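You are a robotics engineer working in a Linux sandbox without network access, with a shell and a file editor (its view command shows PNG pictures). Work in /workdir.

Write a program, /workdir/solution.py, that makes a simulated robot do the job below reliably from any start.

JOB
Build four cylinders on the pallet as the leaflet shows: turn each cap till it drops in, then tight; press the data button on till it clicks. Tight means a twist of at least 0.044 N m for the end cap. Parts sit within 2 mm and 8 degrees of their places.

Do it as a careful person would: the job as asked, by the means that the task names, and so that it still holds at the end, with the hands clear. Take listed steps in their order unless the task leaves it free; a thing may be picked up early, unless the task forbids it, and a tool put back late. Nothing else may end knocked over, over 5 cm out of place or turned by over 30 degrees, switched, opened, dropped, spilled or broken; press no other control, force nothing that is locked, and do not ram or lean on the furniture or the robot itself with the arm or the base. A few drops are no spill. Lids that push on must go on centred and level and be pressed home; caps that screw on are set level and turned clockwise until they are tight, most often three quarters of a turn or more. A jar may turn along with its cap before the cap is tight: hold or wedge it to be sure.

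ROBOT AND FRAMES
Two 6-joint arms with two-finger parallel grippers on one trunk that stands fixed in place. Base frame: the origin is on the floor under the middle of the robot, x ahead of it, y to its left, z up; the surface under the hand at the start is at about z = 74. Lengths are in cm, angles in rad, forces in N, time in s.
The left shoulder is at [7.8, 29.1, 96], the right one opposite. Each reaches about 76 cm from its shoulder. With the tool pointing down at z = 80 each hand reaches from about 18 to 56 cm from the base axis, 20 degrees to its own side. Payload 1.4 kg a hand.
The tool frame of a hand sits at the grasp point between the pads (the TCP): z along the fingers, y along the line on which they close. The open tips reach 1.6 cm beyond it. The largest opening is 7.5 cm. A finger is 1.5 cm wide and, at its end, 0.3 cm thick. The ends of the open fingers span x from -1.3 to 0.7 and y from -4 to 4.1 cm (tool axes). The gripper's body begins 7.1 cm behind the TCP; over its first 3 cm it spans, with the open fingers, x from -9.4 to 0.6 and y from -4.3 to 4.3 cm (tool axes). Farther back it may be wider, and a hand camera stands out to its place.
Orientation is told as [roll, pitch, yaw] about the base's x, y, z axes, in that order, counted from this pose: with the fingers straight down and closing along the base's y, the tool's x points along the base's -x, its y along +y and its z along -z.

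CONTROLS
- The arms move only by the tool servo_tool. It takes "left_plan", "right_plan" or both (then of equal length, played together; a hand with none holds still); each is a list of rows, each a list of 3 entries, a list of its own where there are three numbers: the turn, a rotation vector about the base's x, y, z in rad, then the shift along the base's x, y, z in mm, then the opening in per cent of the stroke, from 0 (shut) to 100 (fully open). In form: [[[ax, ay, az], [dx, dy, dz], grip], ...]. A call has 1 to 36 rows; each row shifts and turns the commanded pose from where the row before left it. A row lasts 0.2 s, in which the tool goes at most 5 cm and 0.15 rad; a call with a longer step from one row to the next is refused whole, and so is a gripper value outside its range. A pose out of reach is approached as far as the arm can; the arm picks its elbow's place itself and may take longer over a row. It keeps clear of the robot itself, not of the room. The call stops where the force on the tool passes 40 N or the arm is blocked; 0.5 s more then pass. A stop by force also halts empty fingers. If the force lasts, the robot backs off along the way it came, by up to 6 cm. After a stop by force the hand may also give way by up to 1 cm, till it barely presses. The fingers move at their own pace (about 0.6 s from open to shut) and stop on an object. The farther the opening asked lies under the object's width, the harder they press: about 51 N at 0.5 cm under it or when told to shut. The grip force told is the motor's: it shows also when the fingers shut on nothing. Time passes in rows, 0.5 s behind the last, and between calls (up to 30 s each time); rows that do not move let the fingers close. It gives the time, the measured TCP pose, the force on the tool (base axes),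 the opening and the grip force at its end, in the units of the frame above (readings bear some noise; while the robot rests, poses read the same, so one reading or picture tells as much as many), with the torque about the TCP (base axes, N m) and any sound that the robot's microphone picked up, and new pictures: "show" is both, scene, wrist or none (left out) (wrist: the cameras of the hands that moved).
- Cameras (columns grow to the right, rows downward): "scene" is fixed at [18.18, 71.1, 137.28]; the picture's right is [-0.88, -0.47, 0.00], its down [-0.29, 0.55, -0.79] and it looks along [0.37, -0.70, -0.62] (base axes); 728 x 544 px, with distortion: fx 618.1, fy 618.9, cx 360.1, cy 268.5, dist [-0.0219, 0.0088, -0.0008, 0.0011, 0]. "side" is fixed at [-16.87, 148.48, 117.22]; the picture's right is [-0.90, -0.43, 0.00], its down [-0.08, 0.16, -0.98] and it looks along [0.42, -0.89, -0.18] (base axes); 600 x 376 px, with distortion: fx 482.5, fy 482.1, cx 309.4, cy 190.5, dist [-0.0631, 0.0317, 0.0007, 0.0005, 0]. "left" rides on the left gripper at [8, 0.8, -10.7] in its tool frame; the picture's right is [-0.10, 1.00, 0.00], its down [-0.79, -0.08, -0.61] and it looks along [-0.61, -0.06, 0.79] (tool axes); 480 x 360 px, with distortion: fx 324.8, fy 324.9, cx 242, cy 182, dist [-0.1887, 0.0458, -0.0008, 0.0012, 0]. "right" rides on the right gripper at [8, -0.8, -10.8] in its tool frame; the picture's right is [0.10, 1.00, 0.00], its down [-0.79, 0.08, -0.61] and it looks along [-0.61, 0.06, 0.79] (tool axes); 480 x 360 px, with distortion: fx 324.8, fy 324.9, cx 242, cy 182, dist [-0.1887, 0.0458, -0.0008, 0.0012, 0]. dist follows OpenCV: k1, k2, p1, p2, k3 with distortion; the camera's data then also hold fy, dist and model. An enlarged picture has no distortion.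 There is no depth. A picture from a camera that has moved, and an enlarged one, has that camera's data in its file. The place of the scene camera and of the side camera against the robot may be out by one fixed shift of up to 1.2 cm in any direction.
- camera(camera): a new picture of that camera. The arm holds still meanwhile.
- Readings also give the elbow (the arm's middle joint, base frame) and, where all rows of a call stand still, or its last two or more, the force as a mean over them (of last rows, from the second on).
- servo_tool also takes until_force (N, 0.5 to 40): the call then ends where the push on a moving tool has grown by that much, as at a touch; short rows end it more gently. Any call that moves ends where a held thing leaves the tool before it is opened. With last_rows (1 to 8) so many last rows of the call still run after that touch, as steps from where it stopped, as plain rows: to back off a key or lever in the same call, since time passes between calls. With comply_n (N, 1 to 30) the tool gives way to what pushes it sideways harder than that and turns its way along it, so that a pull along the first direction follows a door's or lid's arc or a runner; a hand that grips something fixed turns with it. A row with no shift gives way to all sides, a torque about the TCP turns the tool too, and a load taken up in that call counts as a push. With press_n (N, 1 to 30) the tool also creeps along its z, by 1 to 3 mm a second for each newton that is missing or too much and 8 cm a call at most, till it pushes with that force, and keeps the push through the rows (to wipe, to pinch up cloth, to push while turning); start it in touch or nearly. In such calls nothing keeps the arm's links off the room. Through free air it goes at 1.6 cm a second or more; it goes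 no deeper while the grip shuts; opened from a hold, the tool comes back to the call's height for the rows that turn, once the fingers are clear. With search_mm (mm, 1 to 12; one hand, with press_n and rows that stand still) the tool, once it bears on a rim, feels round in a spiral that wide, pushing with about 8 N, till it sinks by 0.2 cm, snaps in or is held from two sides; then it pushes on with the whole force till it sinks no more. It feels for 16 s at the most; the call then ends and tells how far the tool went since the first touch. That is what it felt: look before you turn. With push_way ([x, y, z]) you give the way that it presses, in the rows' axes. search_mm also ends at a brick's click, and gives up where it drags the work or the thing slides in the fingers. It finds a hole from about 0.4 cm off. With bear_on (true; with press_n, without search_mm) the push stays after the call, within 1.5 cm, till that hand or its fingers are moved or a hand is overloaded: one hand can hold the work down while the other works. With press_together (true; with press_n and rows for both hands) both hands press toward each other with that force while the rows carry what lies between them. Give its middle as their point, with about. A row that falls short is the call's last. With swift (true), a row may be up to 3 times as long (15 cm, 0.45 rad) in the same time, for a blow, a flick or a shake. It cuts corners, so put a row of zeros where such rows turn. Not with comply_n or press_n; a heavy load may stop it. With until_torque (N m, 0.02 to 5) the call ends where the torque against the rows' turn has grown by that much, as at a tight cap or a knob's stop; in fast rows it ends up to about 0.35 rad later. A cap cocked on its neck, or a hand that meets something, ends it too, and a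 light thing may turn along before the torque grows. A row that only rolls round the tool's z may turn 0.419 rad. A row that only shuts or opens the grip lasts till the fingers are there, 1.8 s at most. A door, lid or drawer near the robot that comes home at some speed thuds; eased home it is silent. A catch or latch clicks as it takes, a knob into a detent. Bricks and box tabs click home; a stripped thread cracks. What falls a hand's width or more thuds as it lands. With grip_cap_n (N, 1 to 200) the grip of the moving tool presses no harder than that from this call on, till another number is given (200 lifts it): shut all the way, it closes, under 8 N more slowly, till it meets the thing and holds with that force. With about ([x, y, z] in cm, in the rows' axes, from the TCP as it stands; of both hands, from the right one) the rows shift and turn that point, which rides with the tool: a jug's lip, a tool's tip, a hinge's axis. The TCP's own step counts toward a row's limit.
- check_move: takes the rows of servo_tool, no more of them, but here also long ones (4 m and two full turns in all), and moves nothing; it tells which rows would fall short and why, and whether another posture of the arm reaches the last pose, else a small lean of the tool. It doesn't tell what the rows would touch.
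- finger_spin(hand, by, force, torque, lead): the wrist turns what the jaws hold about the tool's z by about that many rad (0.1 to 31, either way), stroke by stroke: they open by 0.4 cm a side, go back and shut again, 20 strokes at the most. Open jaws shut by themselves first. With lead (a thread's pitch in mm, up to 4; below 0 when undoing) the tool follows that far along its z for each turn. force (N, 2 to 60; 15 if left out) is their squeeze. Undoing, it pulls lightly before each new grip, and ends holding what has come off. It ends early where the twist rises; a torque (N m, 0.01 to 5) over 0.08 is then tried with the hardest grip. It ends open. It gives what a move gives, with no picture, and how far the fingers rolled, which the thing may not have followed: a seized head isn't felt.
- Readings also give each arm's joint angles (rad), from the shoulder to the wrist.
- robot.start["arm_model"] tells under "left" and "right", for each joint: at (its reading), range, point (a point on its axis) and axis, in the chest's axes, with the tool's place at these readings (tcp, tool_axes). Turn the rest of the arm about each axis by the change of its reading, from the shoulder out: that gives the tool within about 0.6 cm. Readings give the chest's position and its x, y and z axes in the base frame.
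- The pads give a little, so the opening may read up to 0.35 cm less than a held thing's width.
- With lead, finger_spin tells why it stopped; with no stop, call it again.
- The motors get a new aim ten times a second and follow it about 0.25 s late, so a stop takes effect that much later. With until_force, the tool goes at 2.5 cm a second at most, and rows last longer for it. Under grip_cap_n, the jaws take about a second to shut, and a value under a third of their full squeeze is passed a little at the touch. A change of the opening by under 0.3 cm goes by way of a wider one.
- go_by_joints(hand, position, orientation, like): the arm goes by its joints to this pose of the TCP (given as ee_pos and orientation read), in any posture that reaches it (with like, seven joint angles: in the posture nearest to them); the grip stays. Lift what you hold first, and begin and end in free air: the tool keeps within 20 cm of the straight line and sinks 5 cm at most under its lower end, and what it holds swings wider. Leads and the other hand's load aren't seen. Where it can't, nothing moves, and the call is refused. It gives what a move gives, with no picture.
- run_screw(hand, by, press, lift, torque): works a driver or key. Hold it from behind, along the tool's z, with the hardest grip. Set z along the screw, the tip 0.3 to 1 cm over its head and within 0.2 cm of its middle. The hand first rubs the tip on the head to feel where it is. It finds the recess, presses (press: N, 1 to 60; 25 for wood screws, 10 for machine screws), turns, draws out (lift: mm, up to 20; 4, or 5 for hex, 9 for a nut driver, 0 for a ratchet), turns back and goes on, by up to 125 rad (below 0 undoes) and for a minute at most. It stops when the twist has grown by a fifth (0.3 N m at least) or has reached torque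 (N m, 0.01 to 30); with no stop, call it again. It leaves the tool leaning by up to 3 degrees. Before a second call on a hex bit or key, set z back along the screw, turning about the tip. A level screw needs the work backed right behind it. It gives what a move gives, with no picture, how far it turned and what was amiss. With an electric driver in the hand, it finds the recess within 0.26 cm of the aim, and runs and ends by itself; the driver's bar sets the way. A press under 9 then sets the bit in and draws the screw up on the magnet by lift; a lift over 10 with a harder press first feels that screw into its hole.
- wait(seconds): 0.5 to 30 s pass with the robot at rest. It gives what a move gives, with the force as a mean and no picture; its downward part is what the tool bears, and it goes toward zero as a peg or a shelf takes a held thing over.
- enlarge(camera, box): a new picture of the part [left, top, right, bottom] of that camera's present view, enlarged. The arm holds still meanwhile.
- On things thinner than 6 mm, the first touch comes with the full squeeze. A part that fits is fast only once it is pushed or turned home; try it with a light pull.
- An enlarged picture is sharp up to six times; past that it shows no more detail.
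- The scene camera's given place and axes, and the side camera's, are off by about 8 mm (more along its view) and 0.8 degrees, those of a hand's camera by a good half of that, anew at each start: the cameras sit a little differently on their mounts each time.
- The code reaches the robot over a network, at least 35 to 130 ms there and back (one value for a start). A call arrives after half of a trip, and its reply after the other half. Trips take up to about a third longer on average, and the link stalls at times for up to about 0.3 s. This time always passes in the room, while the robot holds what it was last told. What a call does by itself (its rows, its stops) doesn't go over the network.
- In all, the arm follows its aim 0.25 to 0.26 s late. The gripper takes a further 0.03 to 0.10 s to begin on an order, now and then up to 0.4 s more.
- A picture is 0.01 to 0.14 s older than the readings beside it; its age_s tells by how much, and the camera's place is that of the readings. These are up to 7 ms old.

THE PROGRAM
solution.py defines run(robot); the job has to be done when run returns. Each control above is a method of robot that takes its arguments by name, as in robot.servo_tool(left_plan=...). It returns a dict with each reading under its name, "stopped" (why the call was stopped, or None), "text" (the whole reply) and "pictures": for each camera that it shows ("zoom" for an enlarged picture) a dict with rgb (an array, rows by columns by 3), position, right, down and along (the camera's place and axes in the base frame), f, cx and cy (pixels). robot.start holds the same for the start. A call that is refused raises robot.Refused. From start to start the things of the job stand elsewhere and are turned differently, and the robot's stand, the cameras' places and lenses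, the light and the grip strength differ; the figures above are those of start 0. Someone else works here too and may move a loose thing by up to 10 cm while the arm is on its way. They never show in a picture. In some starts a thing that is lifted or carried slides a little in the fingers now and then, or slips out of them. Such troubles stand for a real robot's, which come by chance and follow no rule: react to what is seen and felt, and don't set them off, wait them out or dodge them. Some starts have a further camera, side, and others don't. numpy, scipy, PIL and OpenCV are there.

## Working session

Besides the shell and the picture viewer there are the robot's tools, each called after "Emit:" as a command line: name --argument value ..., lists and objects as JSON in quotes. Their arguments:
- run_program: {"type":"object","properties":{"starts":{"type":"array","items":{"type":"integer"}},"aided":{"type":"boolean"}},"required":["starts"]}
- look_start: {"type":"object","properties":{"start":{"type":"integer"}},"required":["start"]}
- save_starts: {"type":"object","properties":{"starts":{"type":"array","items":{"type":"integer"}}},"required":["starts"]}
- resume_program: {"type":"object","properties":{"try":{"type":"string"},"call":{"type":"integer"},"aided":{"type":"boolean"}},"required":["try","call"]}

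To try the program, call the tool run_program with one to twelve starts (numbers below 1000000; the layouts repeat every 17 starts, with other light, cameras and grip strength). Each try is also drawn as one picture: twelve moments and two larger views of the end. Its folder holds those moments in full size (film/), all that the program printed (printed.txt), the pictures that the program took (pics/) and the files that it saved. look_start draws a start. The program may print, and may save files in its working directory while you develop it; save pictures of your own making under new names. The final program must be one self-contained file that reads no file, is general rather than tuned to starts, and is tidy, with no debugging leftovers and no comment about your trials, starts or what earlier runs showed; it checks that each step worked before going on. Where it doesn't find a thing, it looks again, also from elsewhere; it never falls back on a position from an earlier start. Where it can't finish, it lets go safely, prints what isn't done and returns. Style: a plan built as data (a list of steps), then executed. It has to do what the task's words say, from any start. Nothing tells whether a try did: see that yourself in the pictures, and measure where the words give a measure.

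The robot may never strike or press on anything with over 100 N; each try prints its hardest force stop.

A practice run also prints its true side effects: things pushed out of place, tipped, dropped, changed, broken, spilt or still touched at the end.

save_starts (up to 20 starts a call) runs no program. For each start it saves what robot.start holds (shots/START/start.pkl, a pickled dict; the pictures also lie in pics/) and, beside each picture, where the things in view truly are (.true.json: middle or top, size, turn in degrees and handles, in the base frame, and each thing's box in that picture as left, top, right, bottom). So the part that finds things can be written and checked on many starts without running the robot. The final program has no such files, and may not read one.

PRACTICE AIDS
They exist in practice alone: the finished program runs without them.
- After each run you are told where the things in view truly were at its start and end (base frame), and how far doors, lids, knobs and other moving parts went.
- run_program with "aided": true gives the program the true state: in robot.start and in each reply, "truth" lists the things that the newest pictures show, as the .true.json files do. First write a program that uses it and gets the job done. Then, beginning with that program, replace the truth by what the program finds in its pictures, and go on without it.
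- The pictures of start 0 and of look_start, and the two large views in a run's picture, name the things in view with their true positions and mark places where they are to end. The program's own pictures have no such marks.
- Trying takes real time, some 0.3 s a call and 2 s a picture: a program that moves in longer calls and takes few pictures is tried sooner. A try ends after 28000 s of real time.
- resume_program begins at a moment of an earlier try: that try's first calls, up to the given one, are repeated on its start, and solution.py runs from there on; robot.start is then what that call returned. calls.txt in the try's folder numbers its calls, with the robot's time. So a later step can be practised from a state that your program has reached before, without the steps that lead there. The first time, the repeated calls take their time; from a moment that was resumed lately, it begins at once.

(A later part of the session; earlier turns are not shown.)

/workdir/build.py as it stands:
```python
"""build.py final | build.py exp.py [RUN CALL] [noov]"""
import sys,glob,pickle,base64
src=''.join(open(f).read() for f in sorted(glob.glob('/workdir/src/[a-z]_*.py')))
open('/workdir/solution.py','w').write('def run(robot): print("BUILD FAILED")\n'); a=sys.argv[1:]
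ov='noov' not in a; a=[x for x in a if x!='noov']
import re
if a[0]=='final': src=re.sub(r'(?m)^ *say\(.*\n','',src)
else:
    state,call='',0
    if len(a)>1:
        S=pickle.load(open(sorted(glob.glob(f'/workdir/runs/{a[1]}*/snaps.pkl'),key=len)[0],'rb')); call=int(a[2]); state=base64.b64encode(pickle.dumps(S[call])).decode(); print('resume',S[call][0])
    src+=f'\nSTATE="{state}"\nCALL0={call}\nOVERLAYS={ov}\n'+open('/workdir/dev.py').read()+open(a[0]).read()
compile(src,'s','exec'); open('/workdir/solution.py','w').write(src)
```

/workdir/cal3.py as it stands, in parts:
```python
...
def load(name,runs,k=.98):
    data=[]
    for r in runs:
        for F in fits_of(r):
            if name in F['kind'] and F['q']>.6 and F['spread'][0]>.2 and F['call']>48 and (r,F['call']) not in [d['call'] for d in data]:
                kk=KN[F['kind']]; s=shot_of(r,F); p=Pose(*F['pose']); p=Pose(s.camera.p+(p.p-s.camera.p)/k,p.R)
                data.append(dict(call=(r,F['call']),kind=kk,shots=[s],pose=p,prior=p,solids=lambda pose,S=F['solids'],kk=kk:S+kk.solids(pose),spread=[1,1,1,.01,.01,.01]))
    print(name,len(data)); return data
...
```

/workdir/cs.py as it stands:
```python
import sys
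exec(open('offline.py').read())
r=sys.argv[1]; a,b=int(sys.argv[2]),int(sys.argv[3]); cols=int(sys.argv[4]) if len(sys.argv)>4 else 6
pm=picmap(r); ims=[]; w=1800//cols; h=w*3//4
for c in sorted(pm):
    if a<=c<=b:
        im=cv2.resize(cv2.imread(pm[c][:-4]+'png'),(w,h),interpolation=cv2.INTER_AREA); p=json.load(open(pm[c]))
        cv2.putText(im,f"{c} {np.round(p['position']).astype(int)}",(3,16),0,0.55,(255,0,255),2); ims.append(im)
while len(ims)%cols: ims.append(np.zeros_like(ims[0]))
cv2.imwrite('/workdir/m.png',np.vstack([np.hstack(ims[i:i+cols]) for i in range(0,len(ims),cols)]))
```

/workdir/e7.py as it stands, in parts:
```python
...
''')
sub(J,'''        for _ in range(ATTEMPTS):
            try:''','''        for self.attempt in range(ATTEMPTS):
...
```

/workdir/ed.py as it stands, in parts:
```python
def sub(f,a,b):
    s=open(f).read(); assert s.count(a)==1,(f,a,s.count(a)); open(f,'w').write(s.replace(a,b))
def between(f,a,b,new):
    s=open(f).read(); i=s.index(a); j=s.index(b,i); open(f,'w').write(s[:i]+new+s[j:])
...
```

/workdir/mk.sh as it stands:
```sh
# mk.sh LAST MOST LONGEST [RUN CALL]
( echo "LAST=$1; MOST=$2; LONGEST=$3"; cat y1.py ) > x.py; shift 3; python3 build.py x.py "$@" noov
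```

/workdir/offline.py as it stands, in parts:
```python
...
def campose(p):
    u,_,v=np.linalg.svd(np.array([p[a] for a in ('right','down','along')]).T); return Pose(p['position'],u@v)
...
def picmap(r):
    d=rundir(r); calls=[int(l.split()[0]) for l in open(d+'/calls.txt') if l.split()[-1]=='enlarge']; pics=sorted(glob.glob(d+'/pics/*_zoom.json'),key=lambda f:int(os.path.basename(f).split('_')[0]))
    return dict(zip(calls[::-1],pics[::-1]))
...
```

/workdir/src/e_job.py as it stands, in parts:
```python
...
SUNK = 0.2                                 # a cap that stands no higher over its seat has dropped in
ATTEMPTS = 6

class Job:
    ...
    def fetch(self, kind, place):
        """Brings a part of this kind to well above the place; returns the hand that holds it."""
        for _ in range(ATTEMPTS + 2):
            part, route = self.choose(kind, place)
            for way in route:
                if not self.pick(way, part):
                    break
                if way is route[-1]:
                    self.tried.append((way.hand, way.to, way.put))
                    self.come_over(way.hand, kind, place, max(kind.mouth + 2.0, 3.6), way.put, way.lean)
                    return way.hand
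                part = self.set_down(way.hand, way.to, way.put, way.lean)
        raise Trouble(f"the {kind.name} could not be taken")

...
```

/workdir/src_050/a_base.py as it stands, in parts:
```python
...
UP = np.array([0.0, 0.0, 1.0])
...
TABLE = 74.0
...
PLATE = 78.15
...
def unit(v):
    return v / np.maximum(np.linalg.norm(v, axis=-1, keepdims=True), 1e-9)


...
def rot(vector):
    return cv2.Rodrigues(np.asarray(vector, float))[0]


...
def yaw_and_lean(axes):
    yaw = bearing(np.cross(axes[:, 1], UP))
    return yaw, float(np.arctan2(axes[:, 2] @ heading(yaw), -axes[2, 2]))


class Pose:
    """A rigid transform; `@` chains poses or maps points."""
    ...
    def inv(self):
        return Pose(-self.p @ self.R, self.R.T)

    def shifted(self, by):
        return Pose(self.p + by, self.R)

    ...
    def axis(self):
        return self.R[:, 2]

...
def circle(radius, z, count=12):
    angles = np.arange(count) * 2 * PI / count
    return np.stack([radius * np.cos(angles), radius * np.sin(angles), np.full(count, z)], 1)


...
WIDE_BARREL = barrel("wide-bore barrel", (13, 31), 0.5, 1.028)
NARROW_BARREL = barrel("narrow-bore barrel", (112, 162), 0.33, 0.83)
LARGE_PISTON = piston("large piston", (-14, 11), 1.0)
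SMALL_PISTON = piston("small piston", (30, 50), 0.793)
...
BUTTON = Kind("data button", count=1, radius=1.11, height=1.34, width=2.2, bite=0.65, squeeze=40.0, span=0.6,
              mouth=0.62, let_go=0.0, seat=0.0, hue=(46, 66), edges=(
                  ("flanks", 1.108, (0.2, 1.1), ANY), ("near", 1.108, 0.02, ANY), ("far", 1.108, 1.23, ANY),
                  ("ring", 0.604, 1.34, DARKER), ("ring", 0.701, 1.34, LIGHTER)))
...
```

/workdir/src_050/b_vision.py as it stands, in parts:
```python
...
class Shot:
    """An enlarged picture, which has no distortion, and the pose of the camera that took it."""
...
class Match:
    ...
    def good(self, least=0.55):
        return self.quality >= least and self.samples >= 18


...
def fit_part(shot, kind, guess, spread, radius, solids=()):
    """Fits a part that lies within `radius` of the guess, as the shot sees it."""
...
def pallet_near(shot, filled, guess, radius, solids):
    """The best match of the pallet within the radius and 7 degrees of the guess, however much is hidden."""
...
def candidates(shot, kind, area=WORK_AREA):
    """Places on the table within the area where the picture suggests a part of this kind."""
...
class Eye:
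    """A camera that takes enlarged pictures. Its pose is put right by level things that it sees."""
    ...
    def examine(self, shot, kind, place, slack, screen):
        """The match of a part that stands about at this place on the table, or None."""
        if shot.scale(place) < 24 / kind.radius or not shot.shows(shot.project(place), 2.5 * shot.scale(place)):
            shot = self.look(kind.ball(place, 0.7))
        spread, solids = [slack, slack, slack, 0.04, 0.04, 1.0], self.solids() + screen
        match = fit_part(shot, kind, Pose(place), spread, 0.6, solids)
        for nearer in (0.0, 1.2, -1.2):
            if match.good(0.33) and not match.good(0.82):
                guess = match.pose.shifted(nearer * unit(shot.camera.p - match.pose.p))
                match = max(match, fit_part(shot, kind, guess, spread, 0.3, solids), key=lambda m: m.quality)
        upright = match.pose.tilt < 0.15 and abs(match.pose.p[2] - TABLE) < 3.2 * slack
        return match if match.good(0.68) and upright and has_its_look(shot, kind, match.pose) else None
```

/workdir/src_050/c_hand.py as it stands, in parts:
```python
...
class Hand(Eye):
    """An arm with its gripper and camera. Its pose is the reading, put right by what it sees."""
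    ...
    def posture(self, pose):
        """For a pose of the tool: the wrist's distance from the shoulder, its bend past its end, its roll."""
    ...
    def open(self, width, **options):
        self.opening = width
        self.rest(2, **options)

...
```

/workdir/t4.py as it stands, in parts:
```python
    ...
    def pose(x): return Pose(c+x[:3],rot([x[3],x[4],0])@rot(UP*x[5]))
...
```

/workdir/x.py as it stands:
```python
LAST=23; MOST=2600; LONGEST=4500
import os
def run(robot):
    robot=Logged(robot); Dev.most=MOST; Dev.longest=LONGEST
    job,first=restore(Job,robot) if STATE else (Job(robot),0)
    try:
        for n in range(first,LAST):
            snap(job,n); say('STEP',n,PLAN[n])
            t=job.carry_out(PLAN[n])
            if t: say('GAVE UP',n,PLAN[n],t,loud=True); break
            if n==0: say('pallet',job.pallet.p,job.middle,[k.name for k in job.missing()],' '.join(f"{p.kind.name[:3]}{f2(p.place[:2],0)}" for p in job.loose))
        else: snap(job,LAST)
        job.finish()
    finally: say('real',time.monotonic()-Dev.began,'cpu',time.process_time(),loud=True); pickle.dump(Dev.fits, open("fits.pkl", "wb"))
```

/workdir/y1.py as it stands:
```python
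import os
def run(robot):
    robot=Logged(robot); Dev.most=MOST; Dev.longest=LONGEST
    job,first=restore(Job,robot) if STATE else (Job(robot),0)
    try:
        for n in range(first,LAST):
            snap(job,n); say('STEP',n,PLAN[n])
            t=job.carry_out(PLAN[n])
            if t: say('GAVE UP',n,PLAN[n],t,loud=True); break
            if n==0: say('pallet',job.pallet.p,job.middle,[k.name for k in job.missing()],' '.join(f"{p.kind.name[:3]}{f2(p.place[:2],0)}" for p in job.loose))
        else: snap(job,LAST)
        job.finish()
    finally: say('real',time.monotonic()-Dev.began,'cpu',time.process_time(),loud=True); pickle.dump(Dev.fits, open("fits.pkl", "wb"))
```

```bash
cd /workdir && cat > e16.py <<'E'
exec(open('ed.py').read())
between(B,'''        for nearer in (0.0, 1.2, -1.2):
            if match.good(0.33)''','''        return match if match.good(0.68) and upright''','''        for nearer, least in ((0.0, 0.0), (1.2, 0.0), (-1.2, 0.0), (2.6, 0.82)):       # its distance may be off
            if match.good(0.33) and not match.good(0.82):
                guess = match.pose.shifted(nearer * unit(shot.camera.p - match.pose.p))
                other = fit_part(shot, kind, guess, spread, 0.3, solids)
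                match = other if other.quality > max(least, match.quality) else match
        upright = match.pose.tilt < 0.15 and abs(match.pose.p[2] - TABLE) < 3.2 * slack + 0.7 * match.good(0.85)
''')
sub(J,'ATTEMPTS = 6','ATTEMPTS = 8')
sub(J,'for _ in range(ATTEMPTS + 2):','for _ in range(ATTEMPTS):')
E
python3 e16.py; tail -16 src/b_vision.py; cat > t30.py <<'E'
exec(open('offline.py').read())
r='050_start131'; pm=picmap(r)
def shot(c):
    p=json.load(open(pm[c])); p['rgb']=cv2.imread(pm[c][:-4]+'png')[:,:,::-1]; return Shot(p,campose(p))
e=Eye.__new__(Eye)
for c in (625,627,628,630):
    sh=shot(c); m=e.examine(sh,SMALL_PISTON,candidates(sh,SMALL_PISTON)[0],0.6,[])
    print(c,m and (round(m.quality,2),np.round(m.pose.p,1),np.round(np.degrees(m.pose.axis[:2]),1)))
E
python3 t30.py
```

```text
                    return best
        return best

    def examine(self, shot, kind, place, slack, screen):
        """The match of a part that stands about at this place on the table, or None."""
        if shot.scale(place) < 24 / kind.radius or not shot.shows(shot.project(place), 2.5 * shot.scale(place)):
            shot = self.look(kind.ball(place, 0.7))
        spread, solids = [slack, slack, slack, 0.04, 0.04, 1.0], self.solids() + screen
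        match = fit_part(shot, kind, Pose(place), spread, 0.6, solids)
        for nearer, least in ((0.0, 0.0), (1.2, 0.0), (-1.2, 0.0), (2.6, 0.82)):       # its distance may be off
            if match.good(0.33) and not match.good(0.82):
                guess = match.pose.shifted(nearer * unit(shot.camera.p - match.pose.p))
                other = fit_part(shot, kind, guess, spread, 0.3, solids)
                match = other if other.quality > max(least, match.quality) else match
        upright = match.pose.tilt < 0.15 and abs(match.pose.p[2] - TABLE) < 3.2 * slack + 0.7 * match.good(0.85)
        return match if match.good(0.68) and upright and has_its_look(shot, kind, match.pose) else None
625 NoneTraceback (most recent call last):
  File "/workdir/t30.py", line 7, in <module>
    sh=shot(c); m=e.examine(sh,SMALL_PISTON,candidates(sh,SMALL_PISTON)[0],0.6,[])
                  ~~~~~~~~~^^^^^^^^^^^^^^^^^^^^^^^^^^^^^^^^^^^^^^^^^^^^^^^^^^^^^^^
  File "src", line 799, in examine
  File "src", line 755, in look
  File "src", line 746, in pixel
AttributeError: 'Eye' object has no attribute 'camera'
```

```bash
cd /workdir && python3 cs.py 050_start134 425 500 9
```

```text
(no output)
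```

View /workdir/m.png

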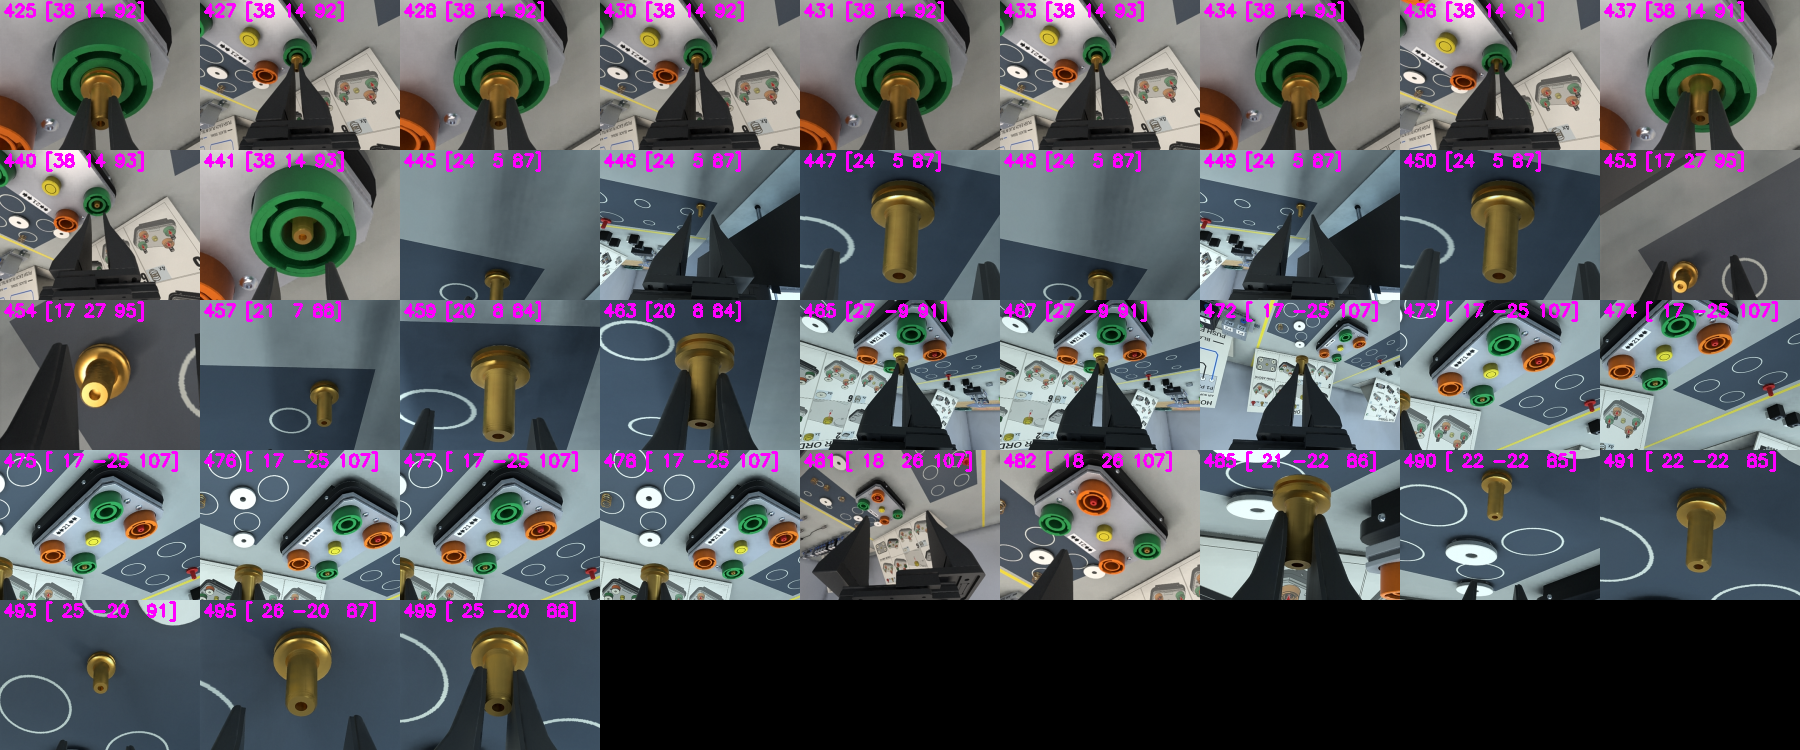

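```bash
cd /workdir && cat > t31.py <<'E'
exec(open('offline.py').read())
def shot(r,c):
    pm=picmap(r); p=json.load(open(pm[c])); p['rgb']=cv2.imread(pm[c][:-4]+'png')[:,:,::-1]; return Shot(p,campose(p))
k=SMALL_PISTON; r='050_start134'
S=pickle.load(open('shots/15/start.pkl','rb'))
class R: start=S
h=Hand(R,'right')
for c in (447,450,457,459,491,493):
    sh=shot(r,c); place=candidates(sh,k,((10,80),(-50,50)))[0]; res=[]
    for near in (-3,-1.5,0,1.5,3,4.5):
        for t in [UP*0]+list(circle(0.1,0,6)):
            g=Pose(place+near*unit(sh.camera.p-place),rot(t))
            m=fit_part(sh,k,g,[1,1,1,0.06,0.06,1.0],0.6,[]); res.append((round(m.quality,2),near,np.round(np.degrees(t[:2])),np.round(m.pose.p,1),np.round(np.degrees(m.pose.axis[:2]),1)))
    tool=sh.camera@h.told_mount.inv()
    print(c,np.round(tool.p,1),np.round(yaw_and_lean(tool.R),2),np.round(h.posture(tool),2),*max(res,key=lambda x:x[0]))
filled=[[WIDE_BARREL,LARGE_PISTON],[WIDE_BARREL],[NARROW_BARREL,SMALL_PISTON],[NARROW_BARREL],[BUTTON]]
for c in (465,473,475,477):
    sh=shot(r,c); res=[]
    for yaw in (-88,92):
      for dz in (0,1,2):
        g=Pose([40.3,4.2,PLATE+dz],rot(UP*np.radians(yaw)))
        m=pallet_near(sh,filled,g,5.0,[]); res.append((round(m.quality,2),yaw,dz,np.round(m.pose.p,1),np.round(np.degrees(m.pose.axis[:2]),1)))
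    print(c,*max(res,key=lambda x:x[0]))
r='050_start131'
for c in (625,627,628):
    sh=shot(r,c); m=fit_part(sh,k,Pose(candidates(sh,k)[0]),[.6,.6,.6,.04,.04,1],0.6,[]); print(c,round(m.quality,2),np.round(m.pose.p,1))
    for nearer in (0,1.2,-1.2,2.6):
        o=fit_part(sh,k,m.pose.shifted(nearer*unit(sh.camera.p-m.pose.p)),[.6,.6,.6,.04,.04,1],0.3,[]); print('   ',nearer,round(o.quality,2),np.round(o.pose.p,1),np.round(np.degrees(o.pose.axis[:2]),1))
        if o.quality>m.quality: m=o
E
python3 t31.py
```

```text
447 [21.5 16.8 80.9] [1.71 0.48] [41.92 -1.07  0.5 ] 1.0 1.5 [0. 0.] [20.9 21.2 75.3] [ 1.4 -0.9]
450 [21.5 16.8 80.9] [1.71 0.48] [41.92 -1.07  0.5 ] 1.0 1.5 [0. 0.] [20.9 21.2 75.3] [ 1.4 -0.9]
457 [21.8 19.2 81.9] [1.44 0.48] [43.76 -1.04  0.21] 1.0 1.5 [0. 0.] [20.8 21.3 75.3] [ 1.5 -1. ]
459 [20.9 20.8 78.5] [1.45 0.55] [42.82 -1.23  0.19] 0.99 3 [0. 0.] [20.6 21.3 75.3] [ 1.5 -1.5]
491 [ 32.9 -15.6  81.5] [0.44 0.69] [17.88 -1.79 -0.04] 1.0 0 [6. 0.] [ 34.1 -15.1  74.1] [ 0.8 -1.3]
493 [ 34.1 -15.2  82.3] [0.42 0.23] [30.42 -1.06 -0.06] 0.97 -1.5 [3. 5.] [ 34.3 -15.1  74. ] [ 0.2 -0.2]
465 0.89 -88 0 [40.2  4.  78.5] [ 1.5 -0.8]
473 0.95 -88 0 [41.   3.7 77.9] [ 1.3 -0.5]
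475 0.96 -88 0 [41.   3.7 77.9] [ 1.4 -0.5]
477 0.95 -88 0 [41.   3.7 77.9] [ 1.4 -0.5]
625 0.42 [62.4 -8.3 74.4]
    0 0.43 [62.4 -8.3 74.4] [2.8 0.3]
    1.2 0.43 [62.2 -7.5 74.9] [-0.2  2. ]
    -1.2 0.5 [62.8 -9.6 73.8] [3.9 1.6]
    2.6 0.39 [61.9 -7.1 75.1] [3.4 2.3]
627 0.49 [62.5 -7.9 74.6]
    0 0.47 [62.4 -7.7 74.7] [-3.2 -1.2]
    1.2 0.47 [62.2 -7.3 74.9] [-3.5 -1.5]
    -1.2 0.39 [62.8 -8.7 74. ] [-3.  -2.1]
    2.6 0.53 [61.7 -5.7 75.7] [-4.8 -0.9]
628 0.45 [62.4 -7.4 74.4]
    0 0.49 [62.1 -7.  74.9] [0.2 0.8]
    1.2 0.7 [61.6 -5.7 75.7] [-3.8  2.1]
    -1.2 0.68 [61.6 -5.7 75.8] [-6.2  5.3]
    2.6 0.92 [61.  -4.  76.6] [-5.9  2.4]
```

```bash
cd /workdir && mv src src_new && cp -r src_050 src && sh mk.sh 10 520 900; rm -r src; mv src_new src
```

```text
(no output)
```

Emit:
run_program --starts '[134]' --aided true

```text
start 134: the program crashed; ended at 408 s after 521 calls; force stops 0; side effects: none; picture: runs/053_start134/film.png
truly, at the start (base frame, cm): workpiece pallet middle [40.3, 4.2, 76.4], turned -88.0 degrees; wide-bore barrel middle [48.8, 17.6, 75.2], turned 95.0 degrees; large piston middle [38.8, 16.5, 75.1], turned 76.0 degrees; coil spring middle [25.3, -7.9, 74.8], turned 11.0 degrees; narrow-bore barrel middle [33.8, 25.8, 75.2], turned 60.0 degrees; small piston middle [21.3, 21.1, 75.1], turned -11.0 degrees; coil spring middle [21.7, -8.7, 74.8], turned -3.0 degrees; wide-bore barrel middle [26.0, 11.9, 75.2], turned 117.0 degrees; large piston middle [41.0, 33.9, 75.1], turned 158.0 degrees; coil spring middle [46.4, -17.9, 74.8], turned 170.0 degrees; narrow-bore barrel middle [30.5, 34.3, 75.2], turned -83.0 degrees; small piston middle [18.3, 29.8, 75.1], turned -129.0 degrees; coil spring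 middle [31.3, -8.1, 74.8], turned 73.0 degrees; end cap middle [28.8, -14.7, 74.4], turned 64.0 degrees; end cap middle [22.4, 3.0, 74.4], turned 17.0 degrees; end cap middle [51.1, -7.6, 74.4], turned 89.0 degrees
truly, at the end (base frame, cm): workpiece pallet middle [40.3, 4.1, 76.4], turned -88.0 degrees; wide-bore barrel middle [45.9, 1.1, 78.7], turned 63.0 degrees; large piston middle [34.7, 7.2, 78.8], turned 63.0 degrees; coil spring middle [25.3, -7.9, 74.8], turned 11.0 degrees; narrow-bore barrel middle [45.8, 7.6, 78.7], turned 40.0 degrees; small piston middle [45.8, 7.7, 78.8], turned -9.0 degrees; coil spring middle [21.7, -8.7, 74.8], turned -3.0 degrees; wide-bore barrel middle [34.7, 7.2, 78.7], turned 136.0 degrees; large piston middle [41.0, 33.9, 75.1], turned 158.0 degrees; coil spring middle [46.4, -17.9, 74.8], turned 170.0 degrees; narrow-bore barrel middle [34.8, 0.6, 78.7], turned -107.0 degrees; small piston middle [29.8, 18.4, 75.1], turned -142.0 degrees; coil spring middle [31.3, -8.1, 74.8], turned 73.0 degrees; end cap middle [28.8, -14.7, 74.4], turned 64.0 degrees; end cap middle [22.4, 3.0, 74.4], turned 17.0 degrees; end cap middle [51.1, -7.6, 74.4], turned 89.0 degrees
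small piston at pocket 3: the small piston is not in the fingers
[521 408s] real 476.79 cpu 49.38
Traceback (most recent call last):
  File "solution.py", line 2096, in run
    t=job.carry_out(PLAN[n])
  File "solution.py", line 1942, in carry_out
    return step.action(self, step)
           ~~~~~~~~~~~^^^^^^^^^^^^
  File "solution.py", line 1842, in set_in
    hand = self.fetch(kind, place)
  File "solution.py", line 1557, in fetch
    if not self.pick(way, part):
           ~~~~~~~~~^^^^^^^^^^^
  File "solution.py", line 1588, in pick
    if seen and hand.grasp(kind, seen, way.take, way.lean, screen):
                ~~~~~~~~~~^^^^^^^^^^^^^^^^^^^^^^^^^^^^^^^^^^^^^^^^
  File "solution.py", line 1152, in grasp
    if not self.settle(grasp_pose(kind, seen.p, yaw, lean)):
           ~~~~~~~~~~~^^^^^^^^^^^^^^^^^^^^^^^^^^^^^^^^^^^^^
  File "solution.py", line 1040, in settle
    self.move(goal, pace=0.8)
    ~~~~~~~~~^^^^^^^^^^^^^^^^
  File "solution.py", line 1024, in move
    stopped = self.send(rows)
  File "solution.py", line 1002, in send
    self.note(self.call(self.robot.servo_tool, **{f"{self.name}_plan": plan}, **options))
              ~~~~~~~~~^^^^^^^^^^^^^^^^^^^^^^^^^^^^^^^^^^^^^^^^^^^^^^^^^^^^^^^^^^^^^^^^^
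  File "solution.py", line 731, in call
    return control(**arguments)
  File "solution.py", line 2009, in call
    if Dev.calls - CALL0 > Dev.most or time.monotonic() - Dev.began > Dev.longest: raise Watchdog("WATCHDOG")
                                                                                   ^^^^^^^^^^^^^^^^^^^^^^^^^^
<run_path>.Watchdog: WATCHDOG
```

```bash
cd /workdir && ls && diff -r src src_050; ls runs | tail -5
```

```text
an1.py
an10.py
an11.py
an12.py
an13.py
an14.py
an15.py
an16.py
an17.py
an18.py
an19.py
an2.py
an20.py
an21.py
an22.py
an23.py
an24.py
an3.py
an4.py
an5.py
an6.py
an7.py
an8.py
an9.py
build.py
cal.py
cal1.py
cal2.pkl
cal2.py
cal3.py
cs.py
dev.py
e1.py
e10.py
e11.py
e12.py
e13.py
e14.py
e15.py
e16.py
e2.py
e3.py
e4.py
e5.py
e6.py
e7.py
e8.py
e9.py
ed.py
ends.png
ends.py
explib.py
fit0.py
geo1.py
geo2.py
geo3.py
geo4.py
geo5.py
kin.py
m.png
m91.png
mk.sh
mont.py
o1.txt
o2.txt
offline.py
pics
pv.py
runs
sheet.py
shots
showlog.py
sm.py
solution.py
solution_048_final.py
solution_050_final.py
src
src_031
src_033
src_035
src_040
src_043
src_044
src_047
src_048
src_049
src_050
st.py
start0
surv.py
t1.py
t10.py
t11.pkl
t11.py
t2.py
t20.py
t21.py
t22.py
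t23.py
t24.py
t25.py
t26.py
t27.py
t28.py
t29.py
t3.py
t30.py
t31.py
t4.py
t5.py
t6.py
t7.py
t8.py
t9.py
top.py
top2.py
truthof.py
view
vis0.py
x.py
x1.py
x2.py
x3.py
x4.py
x5.py
xlib.py
y1.py
y2.py
y3.py
y4.py
diff -r src/b_vision.py src_050/b_vision.py
458c458
<         for nearer, least in ((0.0, 0.0), (1.2, 0.0), (-1.2, 0.0), (2.6, 0.82)):       # its distance may be off
---
>         for nearer in (0.0, 1.2, -1.2):
461,463c461,462
<                 other = fit_part(shot, kind, guess, spread, 0.3, solids)
<                 match = other if other.quality > max(least, match.quality) else match
<         upright = match.pose.tilt < 0.15 and abs(match.pose.p[2] - TABLE) < 3.2 * slack + 0.7 * match.good(0.85)
---
>                 match = max(match, fit_part(shot, kind, guess, spread, 0.3, solids), key=lambda m: m.quality)
>         upright = match.pose.tilt < 0.15 and abs(match.pose.p[2] - TABLE) < 3.2 * slack
diff -r src/e_job.py src_050/e_job.py
12c12
< ATTEMPTS = 8
---
> ATTEMPTS = 6
217c217
<         for _ in range(ATTEMPTS):
---
>         for _ in range(ATTEMPTS + 2):
261,262c261,262
<         for height, pace in ((1.5, 1.0), (-0.3, 0.3)):
<             hand.move(hand.placing(spot + UP * height), pace=pace)
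---
>         for height in (1.2, -0.3):
>             hand.move(hand.placing(spot + UP * height), pace=1.0)
050_start134
050_start135
051_start129
052_start129
053_start134
```

```bash
cd /workdir && grep -nE "level r|fit .* small piston|replan|TROUBLE|grasp err|not in the fingers" runs/053_start134/log.txt | cut -c1-240 | tail -60
```

```text
490:[284 201s] grasp err [-0.18,-0.03,-0.2]
492:[285 203s] grasp err [0.24,-0.04,0.28]
494:[286 205s] grasp err [0.09,0.16,0.27]
496:[287 206s] grasp err [0.07,0.15,0.11]
575:[324 239s] grasp err [0.13,-0.11,0.11]
577:[325 240s] grasp err [0.13,-0.11,0.12]
579:[326 241s] grasp err [0.13,-0.1,-0.05]
766:[399 298s]   fit 399 small piston [19.41,29.77,73.52] moved [0.04,-0.0,-0.48] tilt [0.2,-0.1] q 0.71 70
767:[399 298s]   fit 399 small piston [19.41,29.77,73.37] moved [-0.0,0.01,-0.15] tilt [0.4,-0.2] q 0.75 67
768:[399 298s]   fit 399 small piston [19.41,29.77,73.58] moved [0.04,-0.0,-0.99] tilt [0.1,-0.1] q 0.71 70
769:[399 298s]   fit 399 small piston [19.41,29.77,72.73] moved [-0.04,-0.01,0.56] tilt [1.7,0.1] q 0.8 61
772:[401 300s]   fit 401 small piston [19.53,29.65,74.47] moved [-0.14,-0.12,0.47] tilt [-0.4,0.1] q 0.83 66
775:[402 301s] grasp err [0.42,-0.03,-0.05]
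777:[403 304s] grasp err [-0.21,0.06,0.3]
779:[404 304s] grasp err [-0.22,0.08,0.06]
782:[406 308s] TROUBLE the small piston is not in the fingers
790:[413 315s]   fit 413 small piston [64.34,-21.79,73.55] moved [0.09,0.36,-0.45] tilt [-0.3,-0.1] q 0.24 76
791:[421 315s]   fit 421 small piston [44.53,37.72,73.99] moved [0.24,0.39,-0.01] tilt [0.1,-1.1] q 0.09 76
792:[422 315s]   fit 422 small piston [55.76,37.88,73.81] moved [-0.03,-0.11,-0.19] tilt [0.2,-1.2] q 0.16 76
798:[427 322s]   level r q [0.443,-0.227,0.0,1.976,1.103,1.576,0.054] offs [0.0,-0.4,-1.1,1.0,-0.8,-3.7] skew [0.12,0.33,-0.04] sag 0.18 P
799:[430 322s]   fit 430 small piston [46.35,-17.71,74.36] moved [-0.23,0.12,0.36] tilt [-0.4,1.0] q 0.43 76
800:[430 322s]   fit 430 small piston [46.14,-17.76,74.59] moved [-0.2,-0.06,0.23] tilt [-0.6,1.9] q 0.42 76
801:[430 322s]   fit 430 small piston [45.52,-17.92,75.29] moved [-0.06,-0.02,0.03] tilt [0.4,1.1] q 0.37 76
802:[430 322s]   fit 430 small piston [46.9,-17.54,73.64] moved [-0.22,-0.03,0.18] tilt [0.2,2.8] q 0.47 76
803:[437 322s]   fit 437 small piston [25.17,-8.09,74.07] moved [-0.02,-0.08,0.07] tilt [-1.1,1.8] q 0.46 68
804:[437 322s]   fit 437 small piston [25.07,-8.6,74.45] moved [-0.1,-0.51,0.38] tilt [-2.0,3.2] q 0.47 66
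805:[437 322s]   fit 437 small piston [24.91,-8.81,74.84] moved [0.05,0.31,-0.66] tilt [-0.8,3.4] q 0.54 65
806:[437 322s]   fit 437 small piston [25.07,-8.47,74.18] moved [-0.05,-0.19,0.4] tilt [-0.7,4.3] q 0.46 65
826:[451 326s]   fit 451 small piston [19.56,28.3,74.27] moved [-0.04,-0.2,0.27] tilt [0.3,1.2] q 0.83 76
828:[453 336s]   fit 453 small piston [22.48,20.87,73.67] moved [0.23,-0.14,-0.33] tilt [0.2,0.4] q 0.85 80
831:[455 337s]   fit 455 small piston [22.62,20.88,73.99] moved [0.1,-0.05,-0.01] tilt [-0.6,0.5] q 0.87 78
834:[456 338s] grasp err [0.16,-0.05,0.05]
837:[459 342s]   fit 459 small piston [22.68,21.06,76.41] moved [0.11,0.17,0.13] tilt [-0.7,0.4] q 0.88 42
840:[461 346s]   fit 461 small piston [36.21,17.7,79.81] moved [-0.06,0.02,0.12] tilt [-0.6,0.5] q 0.95 41
847:[466 351s]   fit 466 small piston [35.78,17.73,74.06] moved [0.12,-0.08,0.06] tilt [0.9,-0.3] q 0.91 78
850:[468 352s]   fit 468 small piston [36.49,17.62,73.93] moved [0.28,-0.14,-0.07] tilt [-0.5,-0.0] q 0.95 76
853:[470 354s]   fit 470 small piston [36.37,17.65,74.01] moved [-0.04,0.04,0.01] tilt [-0.1,-0.0] q 0.96 76
856:[471 355s] grasp err [0.01,0.02,0.04]
859:[474 359s]   fit 474 small piston [35.88,17.96,76.15] moved [0.0,0.08,0.07] tilt [0.0,-0.5] q 1.0 49
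867:[478 363s]   fit 478 small piston [47.54,7.07,82.4] moved [0.01,-0.02,-0.04] tilt [-0.2,-0.2] q 0.98 50
874:[481 365s]   fit 481 small piston [47.29,7.85,80.49] moved [-0.06,0.05,0.1] tilt [-0.7,0.5] q 0.94 50
882:[484 368s]   fit 484 small piston [47.2,7.54,80.26] moved [-0.0,0.0,0.0] tilt [0.1,0.4] q 0.98 50
890:[487 369s]   fit 487 small piston [47.21,7.57,79.8] moved [0.03,-0.02,-0.04] tilt [-0.0,0.3] q 1.0 50
898:[490 372s]   fit 490 small piston [47.05,7.57,80.03] moved [-0.02,0.02,0.02] tilt [0.3,-0.4] q 0.94 50
906:[493 374s]   fit 493 small piston [47.23,7.53,80.32] moved [-0.02,0.01,0.02] tilt [-0.2,-0.1] q 0.98 50
914:[496 375s]   fit 496 small piston [47.23,7.55,79.3] moved [0.0,-0.0,-0.01] tilt [-0.3,-0.1] q 0.94 36
923:[500 378s]   fit 500 small piston [47.21,7.62,77.87] moved [0.02,0.07,0.15] tilt [-0.3,1.0] q 1.0 38
924:[500 378s]   fit 500 small piston [47.19,7.63,77.9] moved [-0.0,0.08,-0.52] tilt [-0.3,1.0] q 1.0 38
925:[500 378s]   fit 500 small piston [47.22,7.61,78.53] moved [0.02,0.07,-0.59] tilt [-1.1,1.8] q 0.3 46
926:[500 378s]   fit 500 small piston [47.18,7.6,79.73] moved [-0.01,0.05,-0.09] tilt [2.4,-1.5] q 0.39 76
931:[502 385s]   fit 502 small piston [19.86,29.68,73.72] moved [0.1,-0.26,-0.28] tilt [0.8,-0.0] q 0.86 80
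933:[502 385s] replan small piston [20.0,33.04,74.0] [19.98,29.68,74.0] -0.04 -0.4
935:[504 389s]   fit 504 small piston [19.98,29.65,74.11] moved [0.03,-0.05,0.11] tilt [0.0,0.1] q 0.89 65
938:[506 390s]   fit 506 small piston [20.02,29.67,73.99] moved [0.04,0.01,-0.01] tilt [-0.3,0.2] q 0.93 83
941:[507 392s] grasp err [0.07,-0.12,-0.01]
944:[510 396s]   fit 510 small piston [20.37,29.55,76.24] moved [0.02,-0.13,0.19] tilt [-0.4,0.1] q 1.0 42
947:[512 399s]   fit 512 small piston [31.92,17.9,79.43] moved [-0.0,-0.03,-0.1] tilt [-0.3,1.0] q 0.95 41
954:[517 405s]   fit 517 small piston [30.87,18.37,74.16] moved [0.04,-0.04,0.16] tilt [0.2,-0.3] q 0.95 65
957:[519 406s]   fit 519 small piston [31.56,18.06,73.74] moved [0.38,-0.23,-0.26] tilt [-0.6,0.1] q 0.93 76
960:[521 408s]   fit 521 small piston [31.35,18.23,74.24] moved [-0.13,0.15,0.24] tilt [0.3,0.2] q 0.95 76
```

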